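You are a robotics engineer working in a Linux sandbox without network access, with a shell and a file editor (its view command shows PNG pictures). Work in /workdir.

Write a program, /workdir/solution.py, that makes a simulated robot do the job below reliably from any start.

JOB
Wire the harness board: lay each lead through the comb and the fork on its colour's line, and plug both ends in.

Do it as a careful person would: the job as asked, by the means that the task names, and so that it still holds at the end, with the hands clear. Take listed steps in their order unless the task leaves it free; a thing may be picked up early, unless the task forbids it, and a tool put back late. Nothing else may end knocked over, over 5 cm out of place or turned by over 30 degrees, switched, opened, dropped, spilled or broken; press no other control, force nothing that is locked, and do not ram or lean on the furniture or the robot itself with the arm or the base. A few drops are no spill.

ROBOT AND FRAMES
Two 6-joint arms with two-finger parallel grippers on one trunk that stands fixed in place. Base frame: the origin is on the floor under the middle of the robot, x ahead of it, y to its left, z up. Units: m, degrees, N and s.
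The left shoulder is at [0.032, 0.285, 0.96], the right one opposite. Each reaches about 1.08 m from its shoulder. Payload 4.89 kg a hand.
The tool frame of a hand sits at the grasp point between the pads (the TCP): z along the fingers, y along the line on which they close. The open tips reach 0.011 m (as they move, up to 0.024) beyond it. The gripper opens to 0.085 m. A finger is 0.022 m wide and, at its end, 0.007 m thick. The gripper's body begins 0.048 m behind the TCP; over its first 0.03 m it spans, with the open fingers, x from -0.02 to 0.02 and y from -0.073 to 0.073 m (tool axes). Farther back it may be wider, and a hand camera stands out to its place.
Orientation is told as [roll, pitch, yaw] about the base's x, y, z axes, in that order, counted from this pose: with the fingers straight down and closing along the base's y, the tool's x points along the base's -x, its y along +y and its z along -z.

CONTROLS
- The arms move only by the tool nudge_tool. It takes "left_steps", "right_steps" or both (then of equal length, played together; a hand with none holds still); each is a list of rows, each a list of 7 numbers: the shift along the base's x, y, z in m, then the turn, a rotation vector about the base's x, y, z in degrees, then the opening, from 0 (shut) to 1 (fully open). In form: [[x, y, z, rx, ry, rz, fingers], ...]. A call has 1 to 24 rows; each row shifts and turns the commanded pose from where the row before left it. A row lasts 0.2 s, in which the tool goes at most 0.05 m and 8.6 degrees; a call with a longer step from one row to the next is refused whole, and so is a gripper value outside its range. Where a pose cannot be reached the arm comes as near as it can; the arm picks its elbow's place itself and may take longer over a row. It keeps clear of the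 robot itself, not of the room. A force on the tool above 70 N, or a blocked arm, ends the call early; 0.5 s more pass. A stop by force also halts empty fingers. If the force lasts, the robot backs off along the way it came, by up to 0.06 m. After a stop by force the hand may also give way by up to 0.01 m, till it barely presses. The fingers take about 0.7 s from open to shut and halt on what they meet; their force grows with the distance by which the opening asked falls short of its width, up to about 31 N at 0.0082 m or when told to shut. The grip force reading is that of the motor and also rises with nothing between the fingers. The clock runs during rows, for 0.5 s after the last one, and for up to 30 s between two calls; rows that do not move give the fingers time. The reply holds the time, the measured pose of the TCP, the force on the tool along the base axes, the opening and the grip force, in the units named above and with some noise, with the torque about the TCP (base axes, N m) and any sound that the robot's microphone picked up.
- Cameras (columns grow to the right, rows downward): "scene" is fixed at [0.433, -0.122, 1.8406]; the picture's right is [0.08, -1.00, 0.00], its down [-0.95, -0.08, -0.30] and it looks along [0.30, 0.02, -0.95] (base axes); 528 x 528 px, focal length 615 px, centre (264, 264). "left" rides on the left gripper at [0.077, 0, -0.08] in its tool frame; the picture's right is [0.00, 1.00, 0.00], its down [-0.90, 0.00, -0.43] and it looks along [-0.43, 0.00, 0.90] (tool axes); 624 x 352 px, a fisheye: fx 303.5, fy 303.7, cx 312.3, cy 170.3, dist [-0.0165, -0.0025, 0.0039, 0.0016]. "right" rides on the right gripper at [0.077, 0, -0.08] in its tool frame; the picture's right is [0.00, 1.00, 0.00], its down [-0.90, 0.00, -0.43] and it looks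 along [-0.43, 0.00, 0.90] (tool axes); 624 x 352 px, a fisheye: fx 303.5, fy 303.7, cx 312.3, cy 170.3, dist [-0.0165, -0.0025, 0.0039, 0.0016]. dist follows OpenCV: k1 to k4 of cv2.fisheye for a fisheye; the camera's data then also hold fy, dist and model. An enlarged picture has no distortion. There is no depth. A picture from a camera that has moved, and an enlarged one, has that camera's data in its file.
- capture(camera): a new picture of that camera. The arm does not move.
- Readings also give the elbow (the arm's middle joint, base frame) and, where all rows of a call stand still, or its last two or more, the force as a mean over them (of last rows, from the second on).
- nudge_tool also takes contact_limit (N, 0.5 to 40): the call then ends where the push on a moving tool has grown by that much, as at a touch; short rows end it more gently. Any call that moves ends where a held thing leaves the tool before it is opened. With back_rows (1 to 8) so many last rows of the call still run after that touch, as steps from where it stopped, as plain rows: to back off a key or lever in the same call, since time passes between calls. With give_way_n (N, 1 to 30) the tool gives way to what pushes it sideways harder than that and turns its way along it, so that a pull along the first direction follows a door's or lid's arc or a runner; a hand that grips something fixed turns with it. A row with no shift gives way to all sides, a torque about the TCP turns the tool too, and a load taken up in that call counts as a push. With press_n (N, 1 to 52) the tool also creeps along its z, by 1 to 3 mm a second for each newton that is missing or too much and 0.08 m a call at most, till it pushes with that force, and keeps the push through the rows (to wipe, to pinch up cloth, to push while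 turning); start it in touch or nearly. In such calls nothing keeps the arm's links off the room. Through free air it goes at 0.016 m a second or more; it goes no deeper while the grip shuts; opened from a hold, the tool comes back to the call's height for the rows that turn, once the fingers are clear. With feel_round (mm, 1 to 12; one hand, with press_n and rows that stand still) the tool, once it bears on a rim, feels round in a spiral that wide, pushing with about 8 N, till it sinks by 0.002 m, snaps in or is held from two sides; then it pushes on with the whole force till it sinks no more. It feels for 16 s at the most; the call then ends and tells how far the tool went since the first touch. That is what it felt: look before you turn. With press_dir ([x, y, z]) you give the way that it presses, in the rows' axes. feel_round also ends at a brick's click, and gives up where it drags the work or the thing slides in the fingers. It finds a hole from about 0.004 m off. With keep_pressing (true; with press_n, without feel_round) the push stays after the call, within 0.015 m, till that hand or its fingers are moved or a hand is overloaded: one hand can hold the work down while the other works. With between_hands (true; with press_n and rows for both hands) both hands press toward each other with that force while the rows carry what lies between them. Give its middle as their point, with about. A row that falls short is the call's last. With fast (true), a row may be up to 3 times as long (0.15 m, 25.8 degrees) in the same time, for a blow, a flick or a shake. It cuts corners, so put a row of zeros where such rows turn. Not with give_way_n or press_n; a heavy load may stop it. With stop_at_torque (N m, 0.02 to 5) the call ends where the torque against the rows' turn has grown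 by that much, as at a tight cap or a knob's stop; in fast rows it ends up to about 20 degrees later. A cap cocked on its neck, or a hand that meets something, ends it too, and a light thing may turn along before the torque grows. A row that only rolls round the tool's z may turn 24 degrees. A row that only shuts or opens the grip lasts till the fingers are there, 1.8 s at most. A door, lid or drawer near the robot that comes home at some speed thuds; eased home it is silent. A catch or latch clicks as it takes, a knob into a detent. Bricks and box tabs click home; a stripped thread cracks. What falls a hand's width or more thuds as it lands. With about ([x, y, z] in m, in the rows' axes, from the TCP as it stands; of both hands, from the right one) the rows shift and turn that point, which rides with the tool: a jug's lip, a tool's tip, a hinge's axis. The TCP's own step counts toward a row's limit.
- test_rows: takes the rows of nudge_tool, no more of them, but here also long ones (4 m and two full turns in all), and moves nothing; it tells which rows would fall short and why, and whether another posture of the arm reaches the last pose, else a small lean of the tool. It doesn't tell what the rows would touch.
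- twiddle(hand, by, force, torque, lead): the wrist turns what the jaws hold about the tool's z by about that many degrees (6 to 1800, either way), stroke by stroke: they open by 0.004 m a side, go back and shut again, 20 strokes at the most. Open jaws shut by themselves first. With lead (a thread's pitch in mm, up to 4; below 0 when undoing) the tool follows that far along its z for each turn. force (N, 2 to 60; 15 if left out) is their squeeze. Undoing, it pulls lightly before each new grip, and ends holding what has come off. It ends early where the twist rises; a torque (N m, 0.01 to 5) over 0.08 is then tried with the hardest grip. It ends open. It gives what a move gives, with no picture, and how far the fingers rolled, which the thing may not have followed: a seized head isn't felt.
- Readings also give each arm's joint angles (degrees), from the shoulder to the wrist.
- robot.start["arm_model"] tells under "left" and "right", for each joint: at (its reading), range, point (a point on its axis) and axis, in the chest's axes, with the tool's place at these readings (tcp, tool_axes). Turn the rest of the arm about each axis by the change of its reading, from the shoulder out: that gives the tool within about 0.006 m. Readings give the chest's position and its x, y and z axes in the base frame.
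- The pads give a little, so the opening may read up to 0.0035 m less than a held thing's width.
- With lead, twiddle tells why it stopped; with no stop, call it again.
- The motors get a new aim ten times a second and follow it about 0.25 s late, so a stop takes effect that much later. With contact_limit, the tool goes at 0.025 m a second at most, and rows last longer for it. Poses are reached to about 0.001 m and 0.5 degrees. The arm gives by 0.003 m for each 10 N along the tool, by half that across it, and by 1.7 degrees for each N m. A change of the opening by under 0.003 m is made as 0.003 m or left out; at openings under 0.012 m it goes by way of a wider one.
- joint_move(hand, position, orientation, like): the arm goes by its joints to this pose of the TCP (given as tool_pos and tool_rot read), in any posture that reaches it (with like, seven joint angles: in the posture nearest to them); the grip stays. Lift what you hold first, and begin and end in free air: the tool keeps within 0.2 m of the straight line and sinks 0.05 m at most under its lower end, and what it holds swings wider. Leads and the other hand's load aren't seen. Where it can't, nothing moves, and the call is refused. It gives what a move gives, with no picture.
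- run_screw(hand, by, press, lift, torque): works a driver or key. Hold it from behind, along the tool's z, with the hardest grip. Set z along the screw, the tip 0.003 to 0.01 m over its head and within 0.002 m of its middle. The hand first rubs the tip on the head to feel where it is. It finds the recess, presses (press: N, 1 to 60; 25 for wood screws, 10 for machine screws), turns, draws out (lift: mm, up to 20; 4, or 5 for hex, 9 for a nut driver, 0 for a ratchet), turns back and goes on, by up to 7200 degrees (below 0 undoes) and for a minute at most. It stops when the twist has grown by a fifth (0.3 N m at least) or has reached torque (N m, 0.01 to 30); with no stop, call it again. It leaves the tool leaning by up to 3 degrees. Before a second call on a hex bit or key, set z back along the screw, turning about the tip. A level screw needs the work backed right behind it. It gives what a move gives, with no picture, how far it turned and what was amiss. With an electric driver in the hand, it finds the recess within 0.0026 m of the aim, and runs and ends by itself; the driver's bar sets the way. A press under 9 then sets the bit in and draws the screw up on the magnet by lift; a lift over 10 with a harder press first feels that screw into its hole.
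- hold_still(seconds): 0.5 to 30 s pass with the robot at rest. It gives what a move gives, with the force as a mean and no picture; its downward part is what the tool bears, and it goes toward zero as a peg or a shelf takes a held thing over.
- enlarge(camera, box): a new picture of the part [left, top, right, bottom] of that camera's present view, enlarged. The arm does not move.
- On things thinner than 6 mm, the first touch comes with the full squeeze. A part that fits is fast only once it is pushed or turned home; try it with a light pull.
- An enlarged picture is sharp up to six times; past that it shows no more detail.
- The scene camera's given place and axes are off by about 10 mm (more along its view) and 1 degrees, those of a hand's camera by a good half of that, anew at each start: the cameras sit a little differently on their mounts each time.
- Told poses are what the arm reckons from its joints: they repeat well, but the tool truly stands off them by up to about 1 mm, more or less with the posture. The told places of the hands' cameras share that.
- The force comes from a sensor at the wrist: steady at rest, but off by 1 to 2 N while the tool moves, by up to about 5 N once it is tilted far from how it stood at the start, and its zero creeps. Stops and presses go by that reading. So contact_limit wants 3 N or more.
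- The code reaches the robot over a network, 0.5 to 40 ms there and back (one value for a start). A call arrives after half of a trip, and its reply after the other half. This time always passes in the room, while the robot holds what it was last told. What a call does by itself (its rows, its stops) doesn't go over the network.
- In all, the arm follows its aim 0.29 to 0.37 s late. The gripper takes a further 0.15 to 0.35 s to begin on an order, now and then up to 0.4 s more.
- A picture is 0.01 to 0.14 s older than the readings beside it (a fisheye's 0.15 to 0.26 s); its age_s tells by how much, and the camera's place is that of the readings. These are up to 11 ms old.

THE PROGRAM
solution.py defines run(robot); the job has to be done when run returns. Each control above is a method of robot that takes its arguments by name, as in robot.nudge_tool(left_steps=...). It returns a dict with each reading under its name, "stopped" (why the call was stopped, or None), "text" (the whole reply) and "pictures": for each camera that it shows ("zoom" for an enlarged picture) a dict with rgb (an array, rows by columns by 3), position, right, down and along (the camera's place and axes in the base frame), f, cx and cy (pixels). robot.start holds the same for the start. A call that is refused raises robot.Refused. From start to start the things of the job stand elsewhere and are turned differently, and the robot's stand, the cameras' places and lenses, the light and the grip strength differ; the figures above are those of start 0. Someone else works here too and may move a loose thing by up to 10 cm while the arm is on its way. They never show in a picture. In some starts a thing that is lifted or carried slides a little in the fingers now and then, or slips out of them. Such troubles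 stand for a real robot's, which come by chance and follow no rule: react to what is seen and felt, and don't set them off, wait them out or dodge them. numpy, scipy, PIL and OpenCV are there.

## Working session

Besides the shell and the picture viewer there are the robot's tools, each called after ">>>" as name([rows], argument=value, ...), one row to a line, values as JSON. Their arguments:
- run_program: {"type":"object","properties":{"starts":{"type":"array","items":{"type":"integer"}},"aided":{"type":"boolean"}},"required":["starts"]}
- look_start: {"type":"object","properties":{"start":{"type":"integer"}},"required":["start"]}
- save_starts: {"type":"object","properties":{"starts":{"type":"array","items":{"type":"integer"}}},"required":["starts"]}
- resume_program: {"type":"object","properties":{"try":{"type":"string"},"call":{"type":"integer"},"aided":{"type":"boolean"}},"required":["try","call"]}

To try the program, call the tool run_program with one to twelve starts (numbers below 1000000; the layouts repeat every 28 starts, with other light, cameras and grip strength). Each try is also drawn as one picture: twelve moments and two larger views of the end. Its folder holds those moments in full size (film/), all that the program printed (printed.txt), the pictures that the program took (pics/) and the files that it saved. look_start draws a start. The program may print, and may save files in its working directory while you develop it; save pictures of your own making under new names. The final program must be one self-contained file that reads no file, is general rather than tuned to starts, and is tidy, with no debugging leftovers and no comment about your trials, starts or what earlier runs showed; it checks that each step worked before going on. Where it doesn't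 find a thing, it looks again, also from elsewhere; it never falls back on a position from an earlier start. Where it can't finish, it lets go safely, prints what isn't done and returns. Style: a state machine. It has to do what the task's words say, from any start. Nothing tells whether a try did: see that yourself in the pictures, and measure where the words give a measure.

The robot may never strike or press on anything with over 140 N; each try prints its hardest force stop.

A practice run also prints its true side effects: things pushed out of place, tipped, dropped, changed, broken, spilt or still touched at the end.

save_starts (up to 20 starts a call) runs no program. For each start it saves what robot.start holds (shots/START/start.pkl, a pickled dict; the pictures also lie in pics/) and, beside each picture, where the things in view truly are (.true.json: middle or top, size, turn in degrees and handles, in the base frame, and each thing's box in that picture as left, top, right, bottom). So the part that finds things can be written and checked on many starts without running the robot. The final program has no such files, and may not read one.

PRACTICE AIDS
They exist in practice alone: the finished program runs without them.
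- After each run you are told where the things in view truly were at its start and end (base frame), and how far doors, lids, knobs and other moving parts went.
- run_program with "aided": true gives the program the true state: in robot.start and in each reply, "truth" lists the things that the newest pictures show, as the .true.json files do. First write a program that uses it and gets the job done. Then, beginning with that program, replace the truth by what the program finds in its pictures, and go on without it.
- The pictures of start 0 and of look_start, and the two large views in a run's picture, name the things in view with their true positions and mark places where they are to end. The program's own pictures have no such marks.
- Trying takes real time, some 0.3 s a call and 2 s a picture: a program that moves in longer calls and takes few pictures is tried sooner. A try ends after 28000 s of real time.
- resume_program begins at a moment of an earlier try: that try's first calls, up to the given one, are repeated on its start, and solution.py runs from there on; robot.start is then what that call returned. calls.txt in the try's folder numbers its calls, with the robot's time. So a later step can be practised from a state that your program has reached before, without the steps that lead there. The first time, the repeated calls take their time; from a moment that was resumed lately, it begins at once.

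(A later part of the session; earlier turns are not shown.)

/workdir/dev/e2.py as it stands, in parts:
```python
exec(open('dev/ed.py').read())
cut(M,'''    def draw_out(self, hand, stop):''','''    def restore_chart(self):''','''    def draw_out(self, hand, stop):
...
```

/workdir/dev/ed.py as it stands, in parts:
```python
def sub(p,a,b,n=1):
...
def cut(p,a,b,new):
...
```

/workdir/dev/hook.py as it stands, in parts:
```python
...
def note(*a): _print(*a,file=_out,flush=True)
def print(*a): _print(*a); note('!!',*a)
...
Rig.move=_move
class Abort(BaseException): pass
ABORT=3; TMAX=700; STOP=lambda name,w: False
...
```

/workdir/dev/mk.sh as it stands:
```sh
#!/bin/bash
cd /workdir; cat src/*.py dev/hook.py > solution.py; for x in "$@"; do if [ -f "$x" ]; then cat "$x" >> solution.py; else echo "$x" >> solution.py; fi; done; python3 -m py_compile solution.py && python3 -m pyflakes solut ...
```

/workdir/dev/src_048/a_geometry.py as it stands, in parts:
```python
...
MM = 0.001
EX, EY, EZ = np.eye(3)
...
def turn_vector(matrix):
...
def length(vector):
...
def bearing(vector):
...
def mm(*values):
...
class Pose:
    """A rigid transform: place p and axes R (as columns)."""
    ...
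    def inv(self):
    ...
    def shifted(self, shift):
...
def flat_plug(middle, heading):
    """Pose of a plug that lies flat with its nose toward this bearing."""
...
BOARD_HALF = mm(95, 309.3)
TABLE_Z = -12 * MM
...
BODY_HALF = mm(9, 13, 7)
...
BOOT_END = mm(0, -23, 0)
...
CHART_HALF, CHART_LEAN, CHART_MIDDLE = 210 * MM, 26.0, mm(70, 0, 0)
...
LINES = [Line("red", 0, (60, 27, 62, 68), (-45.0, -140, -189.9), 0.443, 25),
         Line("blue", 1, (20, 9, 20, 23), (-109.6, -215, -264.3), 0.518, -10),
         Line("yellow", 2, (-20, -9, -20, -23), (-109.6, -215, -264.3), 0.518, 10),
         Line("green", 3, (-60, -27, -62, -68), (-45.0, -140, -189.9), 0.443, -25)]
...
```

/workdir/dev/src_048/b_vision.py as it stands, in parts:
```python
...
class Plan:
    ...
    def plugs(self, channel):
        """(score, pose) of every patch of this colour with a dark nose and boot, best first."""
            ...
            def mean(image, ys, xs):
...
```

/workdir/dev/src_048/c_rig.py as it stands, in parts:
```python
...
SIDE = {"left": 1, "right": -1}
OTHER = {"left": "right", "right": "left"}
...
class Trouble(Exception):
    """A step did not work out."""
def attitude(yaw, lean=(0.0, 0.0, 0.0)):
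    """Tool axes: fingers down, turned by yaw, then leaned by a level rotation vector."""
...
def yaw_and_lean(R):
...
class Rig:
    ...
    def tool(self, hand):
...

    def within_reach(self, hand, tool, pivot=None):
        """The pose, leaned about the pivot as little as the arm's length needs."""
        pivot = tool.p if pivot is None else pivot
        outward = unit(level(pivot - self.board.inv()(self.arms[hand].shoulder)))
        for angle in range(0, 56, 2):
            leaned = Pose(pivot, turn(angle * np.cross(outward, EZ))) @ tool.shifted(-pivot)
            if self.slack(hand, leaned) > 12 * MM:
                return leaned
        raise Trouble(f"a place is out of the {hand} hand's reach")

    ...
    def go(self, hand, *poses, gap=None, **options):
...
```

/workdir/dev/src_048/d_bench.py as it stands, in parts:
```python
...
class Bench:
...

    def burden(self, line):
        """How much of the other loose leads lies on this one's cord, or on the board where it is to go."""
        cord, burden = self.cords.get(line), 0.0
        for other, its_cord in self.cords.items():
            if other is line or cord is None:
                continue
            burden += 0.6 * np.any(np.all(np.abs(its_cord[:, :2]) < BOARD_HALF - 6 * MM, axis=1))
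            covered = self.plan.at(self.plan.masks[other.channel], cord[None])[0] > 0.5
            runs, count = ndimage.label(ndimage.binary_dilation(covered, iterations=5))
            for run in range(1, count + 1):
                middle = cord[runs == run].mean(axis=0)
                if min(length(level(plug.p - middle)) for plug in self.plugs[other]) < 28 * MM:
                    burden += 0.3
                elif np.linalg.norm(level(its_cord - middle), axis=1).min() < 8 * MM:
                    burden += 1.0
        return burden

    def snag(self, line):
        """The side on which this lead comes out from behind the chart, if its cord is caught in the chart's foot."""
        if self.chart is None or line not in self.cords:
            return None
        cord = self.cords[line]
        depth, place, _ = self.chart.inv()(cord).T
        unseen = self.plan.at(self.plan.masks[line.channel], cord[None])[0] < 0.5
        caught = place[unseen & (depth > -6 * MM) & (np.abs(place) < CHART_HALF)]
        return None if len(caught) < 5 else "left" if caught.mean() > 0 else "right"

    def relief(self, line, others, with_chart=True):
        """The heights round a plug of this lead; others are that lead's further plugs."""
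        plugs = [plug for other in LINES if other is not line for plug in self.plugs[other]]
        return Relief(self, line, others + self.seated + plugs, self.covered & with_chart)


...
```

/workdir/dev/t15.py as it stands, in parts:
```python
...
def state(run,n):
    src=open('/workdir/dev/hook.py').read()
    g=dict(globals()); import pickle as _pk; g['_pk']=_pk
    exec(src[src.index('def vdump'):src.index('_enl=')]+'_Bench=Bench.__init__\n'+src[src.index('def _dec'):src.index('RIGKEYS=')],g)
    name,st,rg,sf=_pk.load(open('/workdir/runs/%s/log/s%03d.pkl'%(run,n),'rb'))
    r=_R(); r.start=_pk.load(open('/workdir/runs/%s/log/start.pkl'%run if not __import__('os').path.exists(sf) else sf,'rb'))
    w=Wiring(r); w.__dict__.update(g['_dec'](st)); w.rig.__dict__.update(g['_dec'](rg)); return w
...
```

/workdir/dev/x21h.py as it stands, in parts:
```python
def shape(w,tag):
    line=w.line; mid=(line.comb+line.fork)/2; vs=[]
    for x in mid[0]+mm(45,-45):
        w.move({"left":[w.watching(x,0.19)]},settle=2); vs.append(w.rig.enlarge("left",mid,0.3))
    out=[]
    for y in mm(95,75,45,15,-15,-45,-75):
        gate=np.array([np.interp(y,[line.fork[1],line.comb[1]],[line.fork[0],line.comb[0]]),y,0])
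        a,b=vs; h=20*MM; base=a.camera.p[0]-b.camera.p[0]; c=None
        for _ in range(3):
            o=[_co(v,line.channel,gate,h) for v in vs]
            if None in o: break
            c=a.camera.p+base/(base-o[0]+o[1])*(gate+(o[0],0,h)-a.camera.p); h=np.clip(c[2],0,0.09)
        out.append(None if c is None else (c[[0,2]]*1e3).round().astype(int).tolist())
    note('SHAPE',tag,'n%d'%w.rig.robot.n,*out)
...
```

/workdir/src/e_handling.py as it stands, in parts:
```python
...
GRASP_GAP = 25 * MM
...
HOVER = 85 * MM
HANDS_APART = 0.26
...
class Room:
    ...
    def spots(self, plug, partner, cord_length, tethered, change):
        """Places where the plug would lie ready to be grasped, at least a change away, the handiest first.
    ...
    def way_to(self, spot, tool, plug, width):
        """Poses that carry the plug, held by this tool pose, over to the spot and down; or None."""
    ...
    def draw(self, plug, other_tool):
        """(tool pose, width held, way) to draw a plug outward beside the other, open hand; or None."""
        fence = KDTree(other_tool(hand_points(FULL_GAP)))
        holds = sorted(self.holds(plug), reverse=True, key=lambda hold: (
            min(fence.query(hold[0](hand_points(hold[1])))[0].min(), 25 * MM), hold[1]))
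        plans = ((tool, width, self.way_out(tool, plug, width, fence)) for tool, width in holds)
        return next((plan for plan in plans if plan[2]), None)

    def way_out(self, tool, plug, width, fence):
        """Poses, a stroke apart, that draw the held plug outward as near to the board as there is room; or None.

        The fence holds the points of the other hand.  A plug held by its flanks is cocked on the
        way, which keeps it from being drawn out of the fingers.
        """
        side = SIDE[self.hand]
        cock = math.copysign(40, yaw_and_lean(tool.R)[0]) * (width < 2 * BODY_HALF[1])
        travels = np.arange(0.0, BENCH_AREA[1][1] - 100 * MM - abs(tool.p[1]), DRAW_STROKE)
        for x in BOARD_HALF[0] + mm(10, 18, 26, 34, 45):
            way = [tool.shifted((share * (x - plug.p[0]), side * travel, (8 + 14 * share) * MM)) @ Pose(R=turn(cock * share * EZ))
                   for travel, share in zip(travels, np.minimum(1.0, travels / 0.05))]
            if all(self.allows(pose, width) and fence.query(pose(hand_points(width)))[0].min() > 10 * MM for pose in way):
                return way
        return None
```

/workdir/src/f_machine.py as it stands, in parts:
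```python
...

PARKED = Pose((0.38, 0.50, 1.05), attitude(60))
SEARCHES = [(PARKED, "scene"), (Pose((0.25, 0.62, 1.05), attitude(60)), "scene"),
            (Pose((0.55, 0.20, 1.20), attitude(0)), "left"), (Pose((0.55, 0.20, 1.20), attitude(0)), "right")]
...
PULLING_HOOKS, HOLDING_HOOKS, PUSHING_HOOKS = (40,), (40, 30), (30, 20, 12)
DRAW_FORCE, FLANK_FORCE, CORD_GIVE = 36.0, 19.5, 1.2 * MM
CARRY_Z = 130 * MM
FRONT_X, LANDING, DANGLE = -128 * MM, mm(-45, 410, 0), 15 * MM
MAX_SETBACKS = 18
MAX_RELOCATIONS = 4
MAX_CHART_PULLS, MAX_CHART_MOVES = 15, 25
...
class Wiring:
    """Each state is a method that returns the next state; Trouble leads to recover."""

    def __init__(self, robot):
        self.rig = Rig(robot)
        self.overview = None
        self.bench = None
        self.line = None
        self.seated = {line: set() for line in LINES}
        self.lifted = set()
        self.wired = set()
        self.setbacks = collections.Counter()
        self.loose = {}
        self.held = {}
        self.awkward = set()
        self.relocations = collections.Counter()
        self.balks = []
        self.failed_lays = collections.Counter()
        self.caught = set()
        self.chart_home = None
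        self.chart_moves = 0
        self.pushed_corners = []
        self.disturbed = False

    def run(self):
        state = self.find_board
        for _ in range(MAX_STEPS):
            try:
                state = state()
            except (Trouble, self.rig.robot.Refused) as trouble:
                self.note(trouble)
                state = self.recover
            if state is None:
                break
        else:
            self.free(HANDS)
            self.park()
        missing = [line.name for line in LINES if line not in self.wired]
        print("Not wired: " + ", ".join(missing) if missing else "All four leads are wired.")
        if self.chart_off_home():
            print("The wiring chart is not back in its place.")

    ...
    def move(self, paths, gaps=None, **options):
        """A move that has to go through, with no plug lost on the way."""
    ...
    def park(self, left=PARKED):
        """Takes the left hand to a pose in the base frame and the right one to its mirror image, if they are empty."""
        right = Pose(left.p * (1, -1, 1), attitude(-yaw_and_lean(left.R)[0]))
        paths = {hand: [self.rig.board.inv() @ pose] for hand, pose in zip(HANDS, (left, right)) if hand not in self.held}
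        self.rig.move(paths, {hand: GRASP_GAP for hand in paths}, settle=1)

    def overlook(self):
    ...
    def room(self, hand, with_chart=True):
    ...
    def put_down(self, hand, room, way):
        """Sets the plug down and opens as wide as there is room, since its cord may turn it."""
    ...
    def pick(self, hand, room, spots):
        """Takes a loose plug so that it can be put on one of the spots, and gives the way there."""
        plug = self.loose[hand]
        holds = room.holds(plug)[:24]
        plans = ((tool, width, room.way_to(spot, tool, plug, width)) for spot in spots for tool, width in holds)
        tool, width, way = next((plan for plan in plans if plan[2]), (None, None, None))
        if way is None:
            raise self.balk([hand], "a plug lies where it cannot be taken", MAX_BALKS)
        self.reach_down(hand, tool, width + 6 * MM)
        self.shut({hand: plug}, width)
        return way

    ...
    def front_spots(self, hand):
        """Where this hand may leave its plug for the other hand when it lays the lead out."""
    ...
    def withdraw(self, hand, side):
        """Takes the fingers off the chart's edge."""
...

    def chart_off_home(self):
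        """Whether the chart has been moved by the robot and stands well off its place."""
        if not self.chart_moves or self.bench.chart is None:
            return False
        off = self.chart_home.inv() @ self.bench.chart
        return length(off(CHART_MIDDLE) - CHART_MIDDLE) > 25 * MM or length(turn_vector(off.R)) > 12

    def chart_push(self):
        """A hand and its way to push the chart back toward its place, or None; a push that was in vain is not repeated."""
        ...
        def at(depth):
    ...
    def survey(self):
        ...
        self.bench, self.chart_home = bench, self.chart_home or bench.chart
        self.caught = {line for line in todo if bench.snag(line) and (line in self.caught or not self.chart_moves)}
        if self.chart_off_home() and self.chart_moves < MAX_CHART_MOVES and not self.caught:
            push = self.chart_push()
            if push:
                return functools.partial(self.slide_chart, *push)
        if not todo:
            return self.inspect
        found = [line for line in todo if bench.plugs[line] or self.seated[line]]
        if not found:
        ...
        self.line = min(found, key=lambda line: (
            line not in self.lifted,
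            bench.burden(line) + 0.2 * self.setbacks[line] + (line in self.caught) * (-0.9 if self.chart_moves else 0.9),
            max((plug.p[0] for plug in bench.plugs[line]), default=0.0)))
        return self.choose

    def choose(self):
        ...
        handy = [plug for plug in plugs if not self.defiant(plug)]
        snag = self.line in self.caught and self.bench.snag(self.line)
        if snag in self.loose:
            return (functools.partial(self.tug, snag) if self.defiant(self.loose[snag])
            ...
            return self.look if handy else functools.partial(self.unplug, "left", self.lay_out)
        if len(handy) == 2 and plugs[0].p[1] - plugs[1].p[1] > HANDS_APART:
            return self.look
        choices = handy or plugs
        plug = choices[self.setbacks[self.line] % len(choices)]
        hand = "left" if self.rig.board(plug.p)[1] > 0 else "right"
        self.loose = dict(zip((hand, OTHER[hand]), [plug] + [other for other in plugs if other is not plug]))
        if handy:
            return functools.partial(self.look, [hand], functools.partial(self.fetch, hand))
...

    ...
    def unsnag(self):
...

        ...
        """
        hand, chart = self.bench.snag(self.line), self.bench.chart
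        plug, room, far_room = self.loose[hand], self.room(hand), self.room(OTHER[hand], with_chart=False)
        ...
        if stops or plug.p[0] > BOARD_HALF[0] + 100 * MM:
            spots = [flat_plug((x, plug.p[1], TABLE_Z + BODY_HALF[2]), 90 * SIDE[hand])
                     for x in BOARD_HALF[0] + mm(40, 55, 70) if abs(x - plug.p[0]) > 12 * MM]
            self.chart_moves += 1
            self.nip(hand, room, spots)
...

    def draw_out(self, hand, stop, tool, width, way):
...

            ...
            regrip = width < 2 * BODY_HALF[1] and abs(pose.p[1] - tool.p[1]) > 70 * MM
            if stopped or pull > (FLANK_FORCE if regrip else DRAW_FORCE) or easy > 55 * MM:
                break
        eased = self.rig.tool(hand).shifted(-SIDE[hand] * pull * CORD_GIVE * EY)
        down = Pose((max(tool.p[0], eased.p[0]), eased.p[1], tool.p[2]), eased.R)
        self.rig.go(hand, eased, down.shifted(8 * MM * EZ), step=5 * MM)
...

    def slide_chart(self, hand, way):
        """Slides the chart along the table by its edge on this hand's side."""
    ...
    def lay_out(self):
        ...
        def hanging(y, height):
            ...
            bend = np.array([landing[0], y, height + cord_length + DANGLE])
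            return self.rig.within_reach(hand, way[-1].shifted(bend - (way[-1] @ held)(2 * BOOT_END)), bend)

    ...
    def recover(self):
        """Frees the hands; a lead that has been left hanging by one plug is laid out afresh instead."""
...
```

View /workdir/view/a.png

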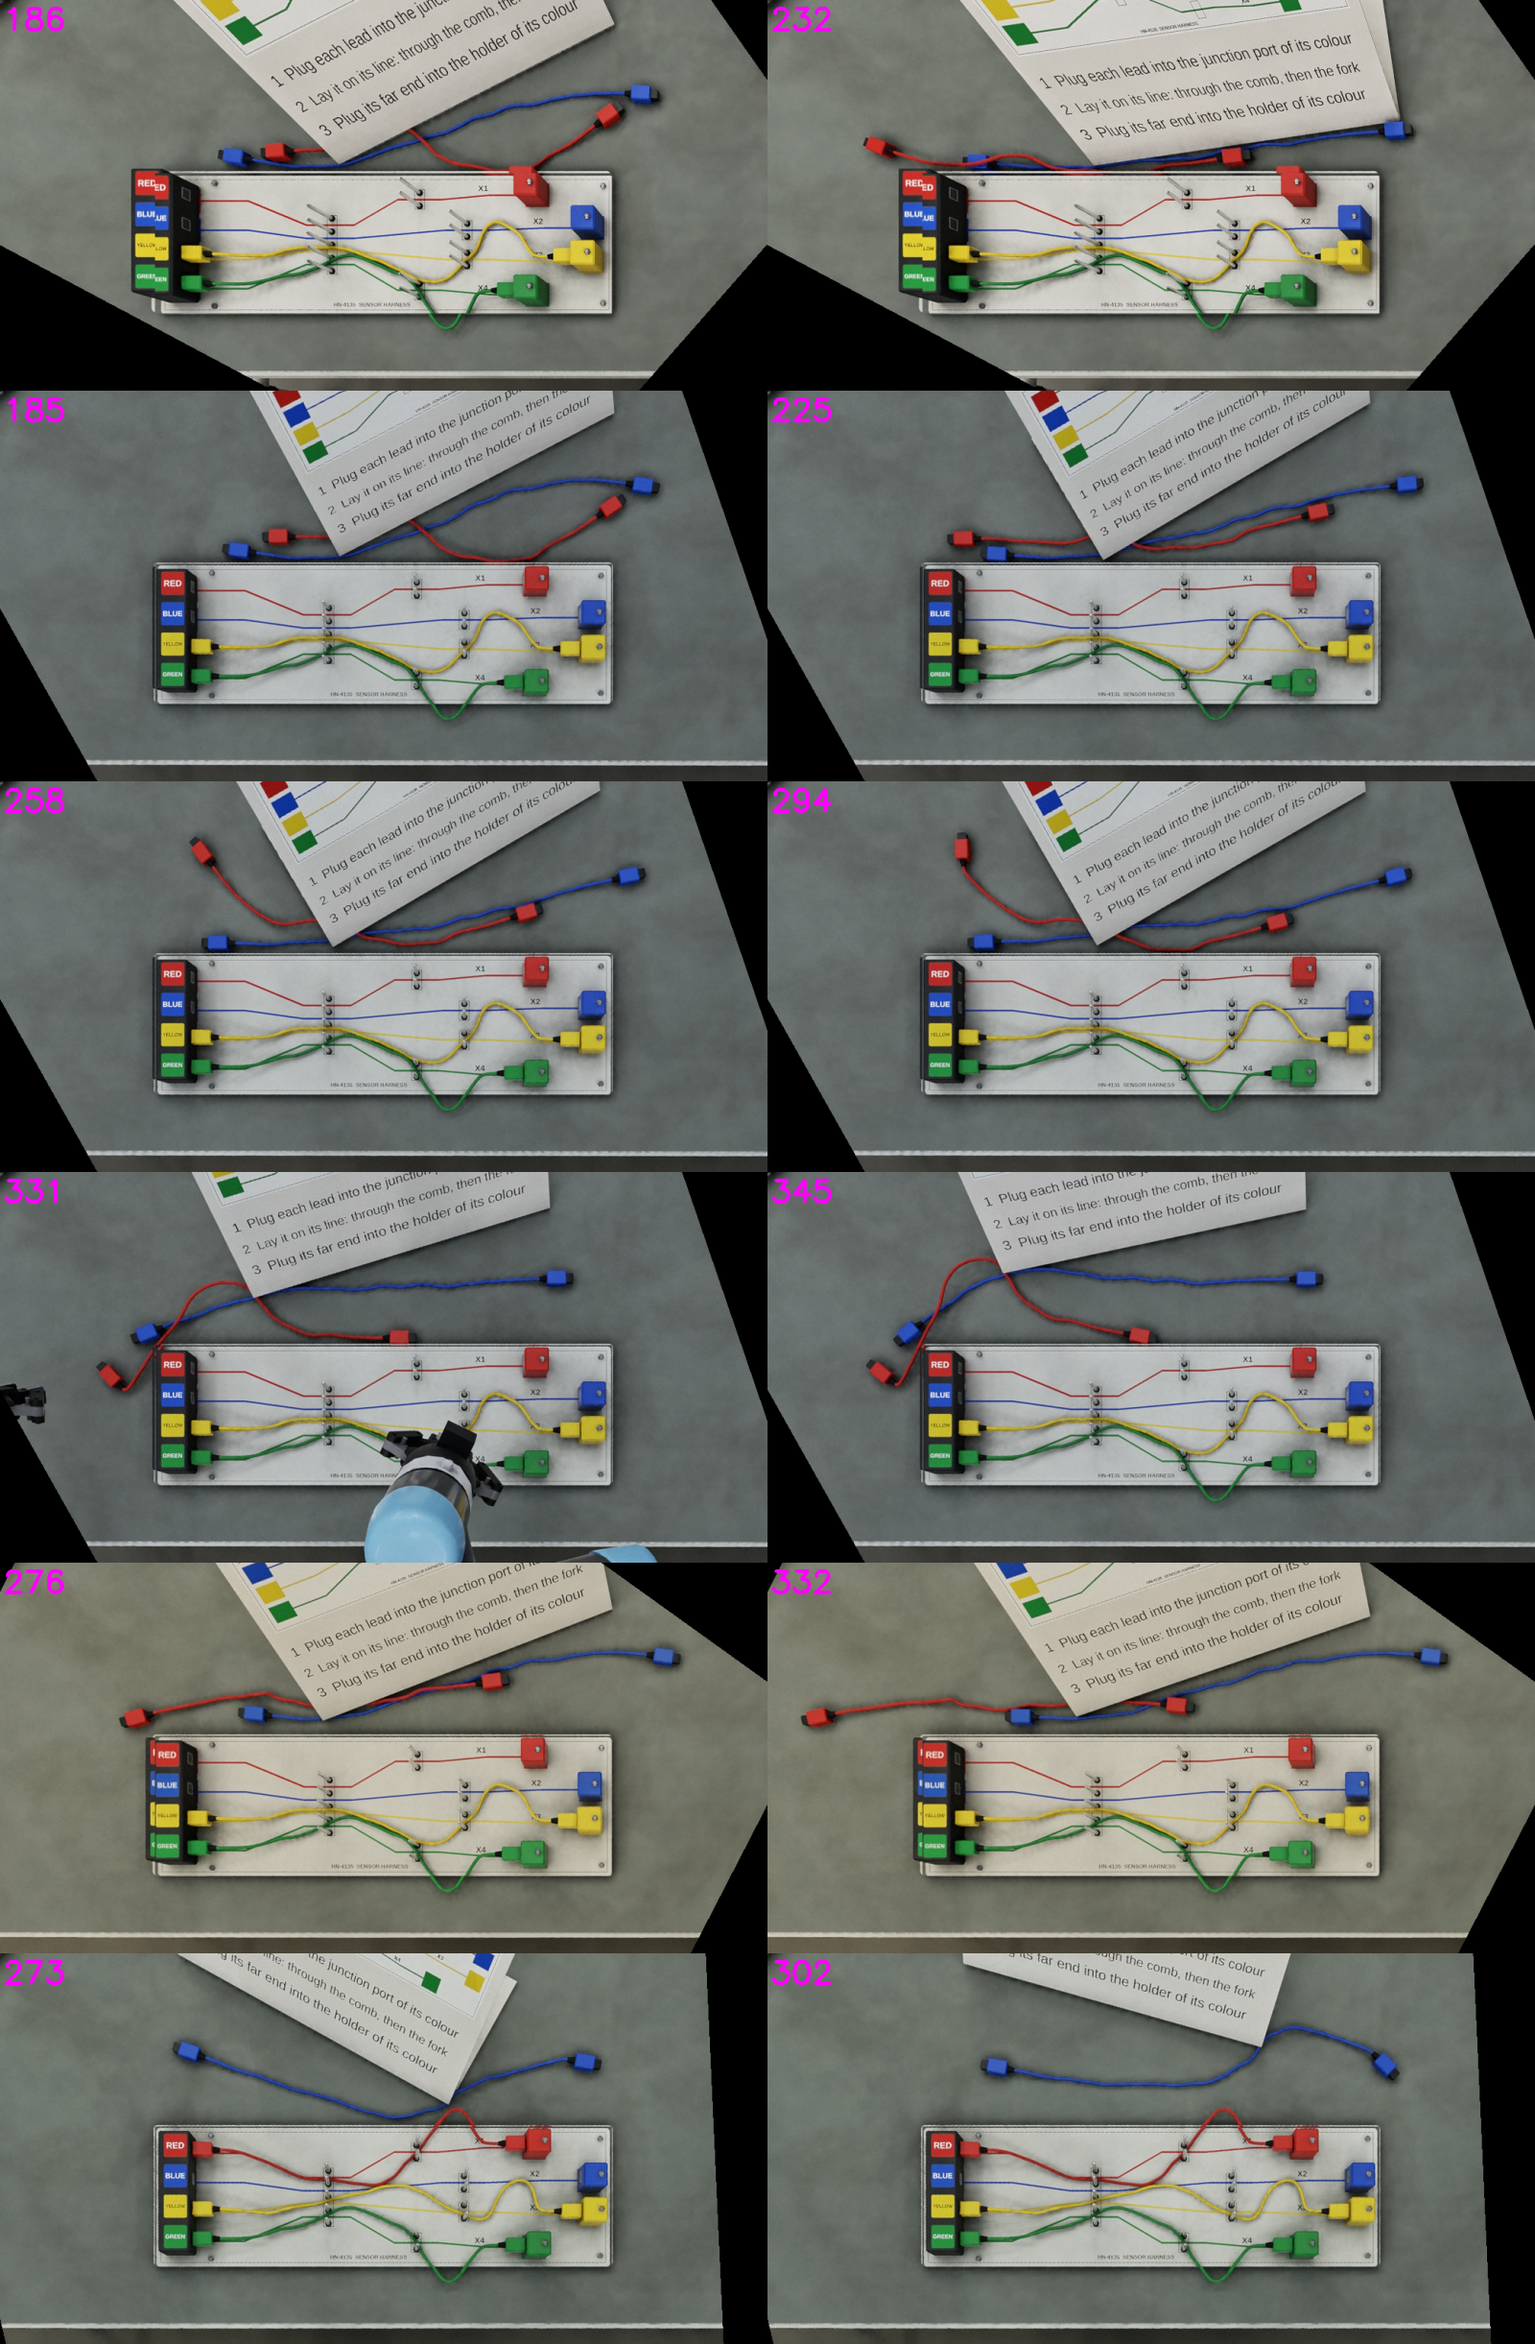

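```bash
cd /workdir; cat dev/lib.py | head -20; cat > dev/t60.py <<'E'
exec(open('/workdir/dev/t15.py').read())
import time
for run,n in (('049_start33',322),('049_start33',367),('049_start33',412),('049_start145',363),('049_start145',410)):
    w=state(run,n); hand=max(w.awkward,key=lambda h:w.loose[h].p[0]); plug=w.loose[hand]; room=w.room(hand)
    holds=room.holds(plug); spots=list(w.spots(hand,room,plug,0))
    print(run,n,w.awkward,hand,(plug.p*1e3).round(),'axes z',plug.R[2].round(2),'head',round(bearing(plug.R[:,1])),'holds',len(holds),'spots',len(spots))
    print('   ',[(round(yaw_and_lean(t.R)[0]),round(length(yaw_and_lean(t.R)[1])),round(wd*1e3)) for t,wd in holds[:24]])
    print('   ',[(round(yaw_and_lean(t.R)[0]),round(length(yaw_and_lean(t.R)[1])),round(wd*1e3)) for t,wd in holds[24::8]])
    t0=time.time()
    ok=[(i,j) for j,s in enumerate(spots[:6]) for i,(t,wd) in enumerate(holds) if room.way_to(s,t,plug,wd)]
    print('   ok',ok[:10],time.time()-t0)
E
python3 dev/t60.py
```

```text
import glob
for _f in sorted(glob.glob('/workdir/src/*.py')): exec(compile(open(_f).read(),_f,'exec'))
import sys, pickle, json
sys.path.insert(0,'/workdir/dev')
from mont import mont
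np.set_printoptions(precision=2,suppress=True,linewidth=200)
049_start33 322 {'left'} left [181. 179.  -3.] axes z [ 1. -0.  0.] head 77 holds 25 spots 60
    [(-13, 7, 26), (-13, 7, 26), (-13, 7, 26), (-13, 14, 26), (-13, 7, 26), (-13, 7, 26), (-13, 14, 26), (-13, 14, 26), (-13, 21, 26), (-13, 14, 26), (-13, 14, 26), (-13, 21, 26), (-13, 21, 26), (-13, 28, 26), (-13, 21, 26), (-13, 21, 26), (-13, 28, 26), (-13, 28, 26), (-13, 35, 26), (-13, 28, 26), (-13, 28, 26), (-13, 35, 26), (-13, 35, 26), (-13, 35, 26)]
    [(-13, 35, 26)]
   ok [] 0.10512661933898926
049_start33 367 {'right'} right [  -4. -403.   -3.] axes z [-1.   -0.01  0.  ] head -122 holds 190 spots 60
    [(-32, 1, 26), (58, 0, 14), (-122, 0, 14), (-32, 1, 26), (-32, 1, 26), (58, 0, 14), (58, 0, 14), (-32, 7, 26), (-122, 0, 14), (-122, 0, 14), (-32, 1, 26), (-32, 1, 26), (-32, 7, 26), (58, 7, 14), (58, 0, 14), (58, 0, 14), (58, 7, 14), (-122, 7, 14), (-122, 0, 14), (-122, 0, 14), (-122, 7, 14), (-32, 7, 26), (-32, 7, 26), (-32, 7, 26)]
    [(-32, 7, 26), (-122, 7, 14), (58, 7, 14), (-122, 7, 14), (58, 14, 14), (-122, 14, 14), (58, 14, 14), (-122, 21, 14), (58, 21, 14), (-33, 21, 26), (58, 28, 14), (-32, 28, 26), (-32, 28, 26), (-33, 35, 26), (-122, 28, 14), (-33, 35, 26), (-122, 35, 14), (58, 35, 14), (58, 42, 14), (58, 42, 14), (-122, 49, 14)]
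   ok [(59, 0), (81, 0), (82, 0), (89, 0), (91, 0), (111, 0), (112, 0), (119, 0), (120, 0), (121, 0)] 0.7943334579467773
049_start33 412 {'left'} left [-51. 408.  -3.] axes z [-1. -0.  0.] head 61 holds 199 spots 60
    [(-29, 0, 26), (61, 0, 14), (-119, 0, 14), (-29, 0, 26), (-29, 0, 26), (61, 0, 14), (61, 0, 14), (-29, 7, 26), (-119, 0, 14), (-119, 0, 14), (-29, 0, 26), (-29, 0, 26), (-29, 7, 26), (61, 7, 14), (61, 0, 14), (61, 0, 14), (61, 7, 14), (-119, 7, 14), (-119, 0, 14), (-119, 0, 14), (-119, 7, 14), (-29, 7, 26), (-29, 7, 26), (-29, 7, 26)]
    [(-29, 7, 26), (-119, 7, 14), (61, 7, 14), (-119, 7, 14), (61, 14, 14), (-119, 14, 14), (61, 14, 14), (-119, 21, 14), (61, 21, 14), (-29, 21, 26), (61, 28, 14), (-29, 28, 26), (-29, 28, 26), (-29, 35, 26), (-119, 28, 14), (-29, 35, 26), (-119, 35, 14), (61, 35, 14), (-29, 42, 26), (-119, 42, 14), (-119, 49, 14), (-29, 49, 26)]
   ok [(68, 0), (81, 0), (83, 0), (84, 0), (89, 0), (90, 0), (96, 0), (97, 0), (98, 0), (111, 0)] 0.967524528503418
049_start145 363 {'right'} right [ 131. -370.   -3.] axes z [-1.   -0.    0.01] head -113 holds 129 spots 60
    [(-23, 0, 26), (67, 1, 14), (-113, 1, 14), (-23, 0, 26), (-23, 0, 26), (67, 1, 14), (67, 1, 14), (-23, 7, 26), (-113, 1, 14), (-113, 1, 14), (-23, 0, 26), (-23, 0, 26), (-23, 7, 26), (67, 7, 14), (67, 1, 14), (67, 1, 14), (67, 7, 14), (-113, 7, 14), (-113, 1, 14), (-113, 1, 14), (-113, 7, 14), (-23, 7, 26), (-23, 7, 26), (-23, 7, 26)]
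    [(-23, 7, 26), (-23, 7, 26), (67, 7, 14), (-113, 7, 14), (-113, 14, 14), (67, 14, 14), (-113, 14, 14), (67, 21, 14), (67, 28, 14), (-113, 21, 14), (-23, 35, 26), (-23, 35, 26), (-113, 42, 14), (-114, 49, 14)]
   ok [] 0.3890199661254883
049_start145 410 {'left'} left [-56. 400.  -2.] axes z [1.   0.01 0.  ] head 50 holds 201 spots 60
    [(-40, 0, 26), (50, 0, 14), (-130, 0, 14), (-40, 0, 26), (-40, 0, 26), (50, 0, 14), (50, 0, 14), (-40, 7, 26), (-130, 0, 14), (-130, 0, 14), (-40, 0, 26), (-40, 0, 26), (-40, 7, 26), (50, 7, 14), (50, 0, 14), (50, 0, 14), (50, 7, 14), (-130, 7, 14), (-130, 0, 14), (-130, 0, 14), (-130, 7, 14), (-40, 7, 26), (-40, 7, 26), (-40, 7, 26)]
    [(-40, 7, 26), (-130, 7, 14), (50, 7, 14), (-130, 7, 14), (50, 14, 14), (-130, 14, 14), (50, 14, 14), (-130, 21, 14), (50, 21, 14), (-41, 21, 26), (50, 28, 14), (-40, 28, 26), (-40, 28, 26), (-41, 35, 26), (-130, 28, 14), (-41, 35, 26), (-130, 35, 14), (50, 35, 14), (-40, 42, 26), (-130, 42, 14), (-130, 49, 14), (50, 49, 14), (-130, 49, 14)]
   ok [(52, 0), (59, 0), (61, 0), (68, 0), (81, 0), (82, 0), (83, 0), (89, 0), (90, 0), (91, 0)] 1.059699535369873
```

```bash
cd /workdir; cp -r src dev/src_049; cat dev/ed.py; cat > dev/e1.py <<'E'
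exec(open('dev/ed.py').read())
# pick: all holds, the handiest first
sub(M,'''        plug = self.loose[hand]
        holds = room.holds(plug)[:24]
        plans = ((tool, width, room.way_to(spot, tool, plug, width)) for spot in spots for tool, width in holds)
''','''        plug, spots = self.loose[hand], list(spots)
        holds = room.holds(plug)
        plans = ((tool, width, room.way_to(spot, tool, plug, width))
                 for tier in (holds[:HANDY_HOLDS], holds[HANDY_HOLDS:]) for spot in spots for tool, width in tier)
''')
sub(M,'MAX_SETBACKS = 18\n','HANDY_HOLDS = 24\nMAX_SETBACKS = 18\n')
# park
sub(M,'''        self.rig.move(paths, {hand: GRASP_GAP for hand in paths}, settle=1)
''','''        for _ in range(3):
            if not self.rig.move(paths, {hand: PARKED_GAP for hand in paths}, settle=1):
                break
''')
sub(M,'PARKED = Pose((0.38, 0.50, 1.05), attitude(60))\n','PARKED, PARKED_GAP = Pose((0.38, 0.50, 1.05), attitude(60)), 40 * MM\n')
# snag evidence
cut(B,'    def snag(self, line):','    def relief(self','''    def snag(self, line, known=False):
        """The side on which this lead comes out from behind the chart, if its cord is caught in the chart's foot.

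        A cord that is known to have been caught counts as long as it touches the chart.
        """
        if self.chart is None or line not in self.cords:
            return None
        cord = self.cords[line]
        depth, place, _ = self.chart.inv()(cord).T
        unseen = self.plan.at(self.plan.masks[line.channel], cord[None])[0] < 0.5
        touching = (depth > -10 * MM) & (np.abs(place) < CHART_HALF + 10 * MM)
        hidden = unseen & (depth > -6 * MM) & (np.abs(place) < CHART_HALF)
        caught = place[touching if known else hidden]
        return None if len(caught) < (1 if known else 5) else "left" if caught.mean() > 0 else "right"

''')
sub(B,'''    def burden(self, line):''','''    def burden(self, line, others=LINES):''')
sub(B,'''            if other is line or cord is None:''','''            if other is line or other not in others or cord is None:''')
sub(M,'''        self.caught = set()
''','''        self.caught = set()
        self.drawn_out = set()
''')
cut(M,'        self.caught = {line for line in todo if bench.snag(line) and','        if not todo:','''        self.caught = {line for line in todo
                       if (line in self.caught or not self.chart_moves) and bench.snag(line, line in self.caught)}
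        push = not self.caught and self.chart_moves < MAX_CHART_MOVES and self.chart_off_home() and self.chart_push()
        if push:
            return functools.partial(self.slide_chart, *push)
        self.caught |= {line for line in self.drawn_out if bench.snag(line, True) and self.chart_moves < MAX_CHART_PULLS}
        self.drawn_out = set()
''')
sub(M,'''            line not in self.lifted,
            bench.burden(line) + 0.2 * self.setbacks[line] + (line in self.caught) * (-0.9 if self.chart_moves else 0.9),
''','''            line not in self.lifted,
            bench.burden(line) + 0.2 * self.setbacks[line] + (line in self.caught) * (-0.9 if self.chart_moves else 1.9),
''')
sub(M,'''        snag = self.line in self.caught and self.bench.snag(self.line)
''','''        snag = self.line in self.caught and self.bench.snag(self.line, True)
''')
sub(M,'''        if len(handy) == 2 and plugs[0].p[1] - plugs[1].p[1] > HANDS_APART:
            return self.look
''','''        if len(handy) == 2 and plugs[0].p[1] - plugs[1].p[1] > HANDS_APART:
            over = [line for line in self.caught if self.bench.burden(self.line, [line]) >= 1]
            if not over:
                return self.look
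            hand = OTHER[self.bench.snag(over[0], True)]
            return functools.partial(self.look, [hand], functools.partial(self.fetch, hand))
''')
sub(M,'hand, chart = self.bench.snag(self.line), self.bench.chart','hand, chart = self.bench.snag(self.line, True), self.bench.chart')
sub(M,'''            spots = [flat_plug((x, plug.p[1], TABLE_Z + BODY_HALF[2]), 90 * SIDE[hand])
                     for x in BOARD_HALF[0] + mm(40, 55, 70) if abs(x - plug.p[0]) > 12 * MM]
''','''            places = [(x, np.clip(plug.p[1], -0.38, 0.38), plug.p[2]) for x in BOARD_HALF[0] + mm(40, 55, 70)]
            spots = [flat_plug(place, 90 * SIDE[hand]) for place in places if length(place - plug.p) > 12 * MM]
''')
sub(M,'(x, np.clip(plug.p[1], -0.38, 0.38), plug.p[2])','(x, np.clip(plug.p[1], -0.38, 0.38), TABLE_Z + BODY_HALF[2])')
cut(M,'        down = Pose((max(tool.p[0], eased.p[0]), eased.p[1], tool.p[2]), eased.R)','    def slide_chart','''        down = Pose((np.clip(tool.p[0], eased.p[0], eased.p[0] + 40 * MM), eased.p[1], tool.p[2]), eased.R)
        self.rig.go(hand, eased, step=5 * MM)
        self.withdraw(OTHER[hand], hand)
        self.put_down(hand, self.room(hand), [down.shifted(8 * MM * EZ), down])
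        if easy < EASY_STRETCH:
            raise Trouble("the cord has not come out of the chart's foot")
        self.caught.remove(self.line)
        self.drawn_out.add(self.line)
        return self.survey

''')
sub(M,'or easy > 55 * MM:','or easy > EASY_STRETCH:')
sub(M,'DRAW_FORCE, FLANK_FORCE, CORD_GIVE = 36.0, 19.5, 1.2 * MM','DRAW_FORCE, FLANK_FORCE, CORD_GIVE, EASY_STRETCH = 36.0, 19.5, 1.2 * MM, 55 * MM')
sub(H,'''        plans = ((tool, width, self.way_out(tool, plug, width, fence)) for tool, width in holds)
        return next((plan for plan in plans if plan[2]), None)
''','''        plans = ((tool, width, self.way_out(tool, plug, width, fence)) for tool, width in holds)
        return next((plan for plan in plans if len(plan[2]) > 8), None)
''')
sub(H,'as near to the board as there is room; or None.','as near to the board as there is room, if any.')
sub(H,'''                return way
        return None''','''                return way
        return []''')
# final message and safety net
sub(M,'''    def chart_off_home(self):
        """Whether the chart has been moved by the robot and stands well off its place."""''','''    def chart_off_home(self, shift=25 * MM, angle=12):
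        """Whether the chart has been moved by the robot and stands this far off its place."""''')
sub(M,'> 25 * MM or length(turn_vector(off.R)) > 12','> shift or length(turn_vector(off.R)) > angle')
sub(M,'        if self.chart_off_home():\n','        if self.chart_off_home(50 * MM, 30):\n')
sub(M,'''            except (Trouble, self.rig.robot.Refused) as trouble:
''','''            except Exception as trouble:
''')
sub(M,'Each state is a method that returns the next state; Trouble leads to recover.','Each state is a method that returns the next state; whatever goes wrong leads to recover.')
E
python3 dev/e1.py; python3 - <<'E'
s=open('/workdir/dev/hook.py').read()
s=s.replace("class Abort(BaseException): pass","""_note=Wiring.note
def _wnote(s,setback):
    if isinstance(setback,Exception) and not isinstance(setback,Trouble): note('!! UNEXPECTED',_tb.format_exc())
    _note(s,setback)
Wiring.note=_wnote
class Abort(BaseException): pass""")
open('/workdir/dev/hook.py','w').write(s)
E
grep -n "def way_out" -A18 src/e_handling.py | tail -5
bash dev/mk.sh "RESUME=('049_start87',142)" "ABORT=6" "TMAX=1500" "STOP=lambda name,w: name=='look' and LINES[1] in w.lifted"; python3 -c "
exec(open('dev/lib.py').read()); print([l.name for l in LINES])"
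```

```text
def sub(p,a,b,n=1):
    s=open(p).read(); assert s.count(a)>=1,(p,a); open(p,'w').write(s.replace(a,b) if n==0 else s.replace(a,b,n))
def cut(p,a,b,new):
    s=open(p).read(); i=s.index(a); j=s.index(b,i); open(p,'w').write(s[:i]+new+s[j:])
G='src/a_geometry.py'; V='src/b_vision.py'; R='src/c_rig.py'; B='src/d_bench.py'; H='src/e_handling.py'; M='src/f_machine.py'; D='dev/hook.py'
216-            way = [tool.shifted((share * (x - plug.p[0]), side * travel, (8 + 14 * share) * MM)) @ Pose(R=turn(cock * share * EZ))
217-                   for travel, share in zip(travels, np.minimum(1.0, travels / 0.05))]
218-            if all(self.allows(pose, width) and fence.query(pose(hand_points(width)))[0].min() > 10 * MM for pose in way):
219-                return way
220-        return []
['red', 'blue', 'yellow', 'green']
```

>>> resume_program(try="049_start87", call=142)

```text
start 87: the program ran to its end; ended at 232 s after 32 calls; force stops 0; side effects: none; picture: runs/050_start87/film.png
truly, at the start (base frame, m): sensor lead middle [1.022, 0.003, 0.745]; lead plug middle [1.082, 0.236, 0.747], turned -10.0 degrees; lead plug middle [0.979, -0.231, 0.747], turned -176.0 degrees; sensor lead middle [1.013, -0.065, 0.743]; lead plug middle [1.008, 0.214, 0.747], turned -7.0 degrees; lead plug middle [1.016, -0.342, 0.747], turned 162.0 degrees; sensor lead middle [0.963, -0.082, 0.743]; lead plug middle [0.953, 0.2, 0.747], turned 2.0 degrees; lead plug middle [0.973, -0.364, 0.747], turned -178.0 degrees; sensor lead middle [0.719, -0.122, 0.743]; lead plug middle [0.724, 0.123, 0.747], turned -1.0 degrees; lead plug middle [0.713, -0.366, 0.747], turned 179.0 degrees
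truly, at the end (base frame, m): sensor lead middle [1.013, 0.011, 0.745]; lead plug middle [1.082, 0.236, 0.747], turned -10.0 degrees; lead plug middle [0.969, -0.214, 0.747], turned -167.0 degrees; sensor lead middle [0.864, -0.146, 0.764]; lead plug middle [1.008, 0.077, 0.747], turned -13.0 degrees; lead plug middle [0.7, -0.349, 0.751], turned 167.0 degrees; sensor lead middle [0.814, -0.07, 0.758]; lead plug middle [0.808, 0.192, 0.772], turned 0.0 degrees; lead plug middle [0.805, -0.302, 0.772], turned 180.0 degrees; sensor lead middle [0.77, -0.031, 0.758]; lead plug middle [0.768, 0.192, 0.772], turned 0.0 degrees; lead plug middle [0.76, -0.227, 0.772], turned -180.0 degrees
blue: a place is out of the right hand's reach
```

```bash
cd /workdir; grep -v "^  *bench" runs/050_start87/out.txt | cut -c1-170 | sed 's/  */ /g' | head -40
```

```text
== n142 t0 survey yellow
 mv n143 l [-446.4 549.5 297. ] err [ 0.5 -1.2 -0.5] F [ 0.7 0.2 -0.5] gap 39.4 r [-447.3 -448.6 297. ] err [ 0.9 0.7 -0.5] F [ 0.6 -0.2 -0.9] gap 39.4
== n152 t198 look blue
 mv n153 r [ 173.9 -293.6 77.3] err [ 0.6 -0.7 -1.4] F [ 0.2 -0.5 -1.3] gap 24.8
 best_plug_fit n154 [ 188.4 -291.6 -4.6 0.6 -0.6 162. ] share 0.99
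== n154 t204 fetch blue
 mv n156 r [ 183.7 -308. 31. ] err [0.7 1. 1.4] F [-0.3 -1.3 0.4] gap 24.8
 mv n157 r [ 185.6 -301.3 14. ] err [ 0.1 -0.3 0.2] F [-0.5 -1.9 1.8] gap 24.8
 mv n158 r [ 185.6 -301.6 14.3] err [-0. -0.3 0.3] F [-0.7 -1.9 1.2] gap 18.0
== n158 t214 lay_out blue
 mv n159 l [-446.8 550.8 297.4] err [ 0.1 0.1 -0.1] F [ 0.6 -0. -0.2] gap 39.4
 mv n160 r [ 182.9 -308.7 67.2] err [-0.5 0. -1.2] F [-0.4 -1.6 -1.1] gap 18.0
!! blue: a place is out of the right hand's reach
== n160 t218 recover blue
 mv n161 r [-127. -310.2 28.2] err [ 1. -0.4 0.1] F [-0.7 -1.2 0.1] gap 18.0
 n162 stopped in row 6 (right hand): the force on the tool changed by as much as was asked; the | None
 mv n162 r [-127.9 -303.2 14.4] err [ 0.1 -0.9 1.9] F [ 0.2 -1.2 1.4] gap 18.0
 mv n163 r [-127.9 -303.2 14.4] err [0. 0. 0.] F [-0.1 -1.2 1. ] gap 29.9
 mv n164 r [-128.1 -315.4 85. ] err [-0.2 -0.5 -0. ] F [-0.4 -1.4 -0.8] gap 29.9
== n164 t226 survey blue
 mv n165 l [-446.7 550.8 297.4] err [ 0.2 0.1 -0.1] F [ 0.4 0.5 -0.2] gap 39.4 r [-447.4 -449.1 297.4] err [ 0.8 0.2 -0.1] F [ 0.2 0.2 -1. ] gap 40.1
== n174 t231 look blue
ABORT
```

```bash
cd /workdir; cat > dev/t61.py <<'E'
exec(open('/workdir/dev/t15.py').read())
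w=state('050_start87',158); hand='right'; held=w.held[hand]; w.loose={}
room=w.room(hand)
for spot in list(w.front_spots(hand))[:30:3]:
    way=room.way_to(spot, spot.shifted(HOVER * EZ) @ held.inv(), spot.shifted(HOVER * EZ), 0.018)
    print((spot.p*1e3).round(),round(bearing(spot.R[:,1])), way and yaw_and_lean(way[-1].R))
print(w.line.cord_length, w.rig.arms[hand].span, w.rig.arms[hand].tool)
E
python3 dev/t61.py
```

```text
[-128.  104.   -5.] 90 (-90.00000015757188, array([-27.94,   0.  ,   0.  ]))
[-134.  104.   -5.] 90 (-90.00000015757188, array([-27.94,   0.  ,   0.  ]))
[-128.  104.   -5.] 60 None
[-128.  104.   -5.] 90 (-90.00000015757188, array([-27.94,   0.  ,   0.  ]))
[-128.  104.   -5.] 30 None
[-134.  116.   -5.] 30 None
[-128.  104.   -5.] 0 None
[-122.  104.   -5.] 0 None
[-128.  104.   -5.] 0 None
[-140.  104.   -5.] 0 None
0.518 0.8170905275836864 0.24211984103295628
```

```bash
cd /workdir; cat > dev/e1.py <<'E'
exec(open('dev/ed.py').read())
sub(R,'def within_reach(self, hand, tool, pivot=None):','def within_reach(self, hand, tool, pivot=None, most=56):')
sub(R,'for angle in range(0, 56, 2):','for angle in range(0, most, 2):')
sub(M,'(way[-1] @ held)(2 * BOOT_END)), bend)','(way[-1] @ held)(2 * BOOT_END)), bend, 100)')
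E
python3 dev/e1.py; cat >> dev/t61.py <<'E'
spot=next(w.front_spots(hand)); way=room.way_to(spot, spot.shifted(HOVER * EZ) @ held.inv(), spot.shifted(HOVER * EZ), 0.018)
for y,h in ((0,HOVER),(-0.41,HOVER),(-0.41,TABLE_Z),(-0.31,-0.08)):
    bend=np.array([-0.045,y,h+0.518+DANGLE]); t=w.rig.within_reach(hand, way[-1].shifted(bend - (way[-1] @ held)(2 * BOOT_END)), bend,100); print(t.p,yaw_and_lean(t.R))
E
python3 dev/t61.py | tail -4; bash dev/mk.sh "RESUME=('049_start87',142)" "ABORT=6" "TMAX=1500" "STOP=lambda name,w: name=='look' and LINES[1] in w.lifted"
```

```text
[-0.07  0.04  0.65] (-102.68564446454346, array([ -6.02, -47.52,   0.  ]))
[-0.05 -0.35  0.63] (-95.54293195769793, array([-29.84, -20.12,   0.  ]))
[-0.05 -0.35  0.54] (-91.49252607044033, array([-28.33,  -5.5 ,   0.  ]))
[-0.05 -0.25  0.47] (-90.49576196251388, array([-27.78,  -1.83,   0.  ]))
```

>>> resume_program(try="049_start87", call=142)

```text
start 87: the program ran to its end; ended at 282 s after 40 calls; force stops 0; side effects: none; picture: runs/051_start87/film.png
truly, at the start (base frame, m): sensor lead middle [1.022, 0.003, 0.745]; lead plug middle [1.082, 0.236, 0.747], turned -10.0 degrees; lead plug middle [0.979, -0.231, 0.747], turned -176.0 degrees; sensor lead middle [1.013, -0.065, 0.743]; lead plug middle [1.008, 0.214, 0.747], turned -7.0 degrees; lead plug middle [1.016, -0.342, 0.747], turned 162.0 degrees; sensor lead middle [0.963, -0.082, 0.743]; lead plug middle [0.953, 0.2, 0.747], turned 2.0 degrees; lead plug middle [0.973, -0.364, 0.747], turned -178.0 degrees; sensor lead middle [0.719, -0.122, 0.743]; lead plug middle [0.724, 0.123, 0.747], turned -1.0 degrees; lead plug middle [0.713, -0.366, 0.747], turned 179.0 degrees
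truly, at the end (base frame, m): sensor lead middle [1.012, 0.012, 0.744]; lead plug middle [1.082, 0.236, 0.747], turned -10.0 degrees; lead plug middle [0.967, -0.213, 0.747], turned -168.0 degrees; sensor lead middle [0.742, -0.217, 0.764]; lead plug middle [0.795, -0.487, 0.747], turned -169.0 degrees; lead plug middle [0.7, 0.055, 0.749], turned 2.0 degrees; sensor lead middle [0.814, -0.07, 0.758]; lead plug middle [0.808, 0.192, 0.772], turned 0.0 degrees; lead plug middle [0.805, -0.302, 0.772], turned 180.0 degrees; sensor lead middle [0.77, -0.031, 0.758]; lead plug middle [0.768, 0.192, 0.772], turned 0.0 degrees; lead plug middle [0.76, -0.227, 0.772], turned -180.0 degrees
```

```bash
cd /workdir; grep "== " runs/051_start87/out.txt | tail -3; n=$(grep "survey" runs/051_start87/out.txt | tail -1 | sed 's/== n\([0-9]*\).*/\1/'); python3 dev/b.py 051_start87 1 1100 $n; sed -n '/def lay_out/,/def grasp/p' src/f_machine.py | tail -12 | head -3
```

```text
== n158 t213 lay_out blue
== n172 t277 survey blue
== n182 t281 look blue
        self.park()
        self.move({hand: [backed(self.rig.tool(hand), APPROACH).shifted(40 * MM * EZ)]}, contact_limit=TAUT_FORCE)
        top, here = hanging(0.0, HOVER), self.rig.tool(hand)
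```

View /workdir/view/a.png

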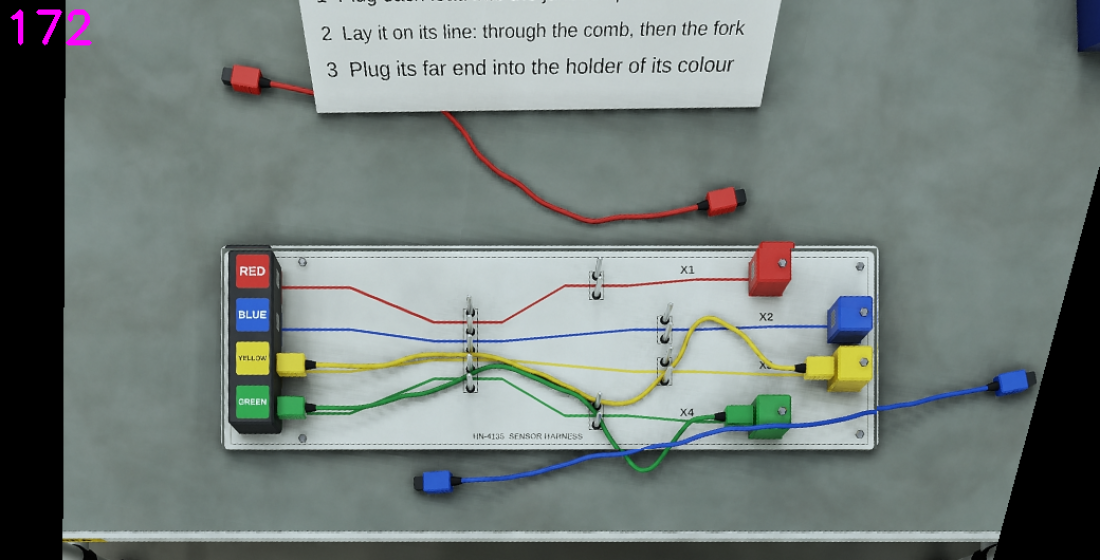

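```bash
cd /workdir; bash dev/mk.sh "ABORT=14" "TMAX=1400"
```

```text
(no output)
```

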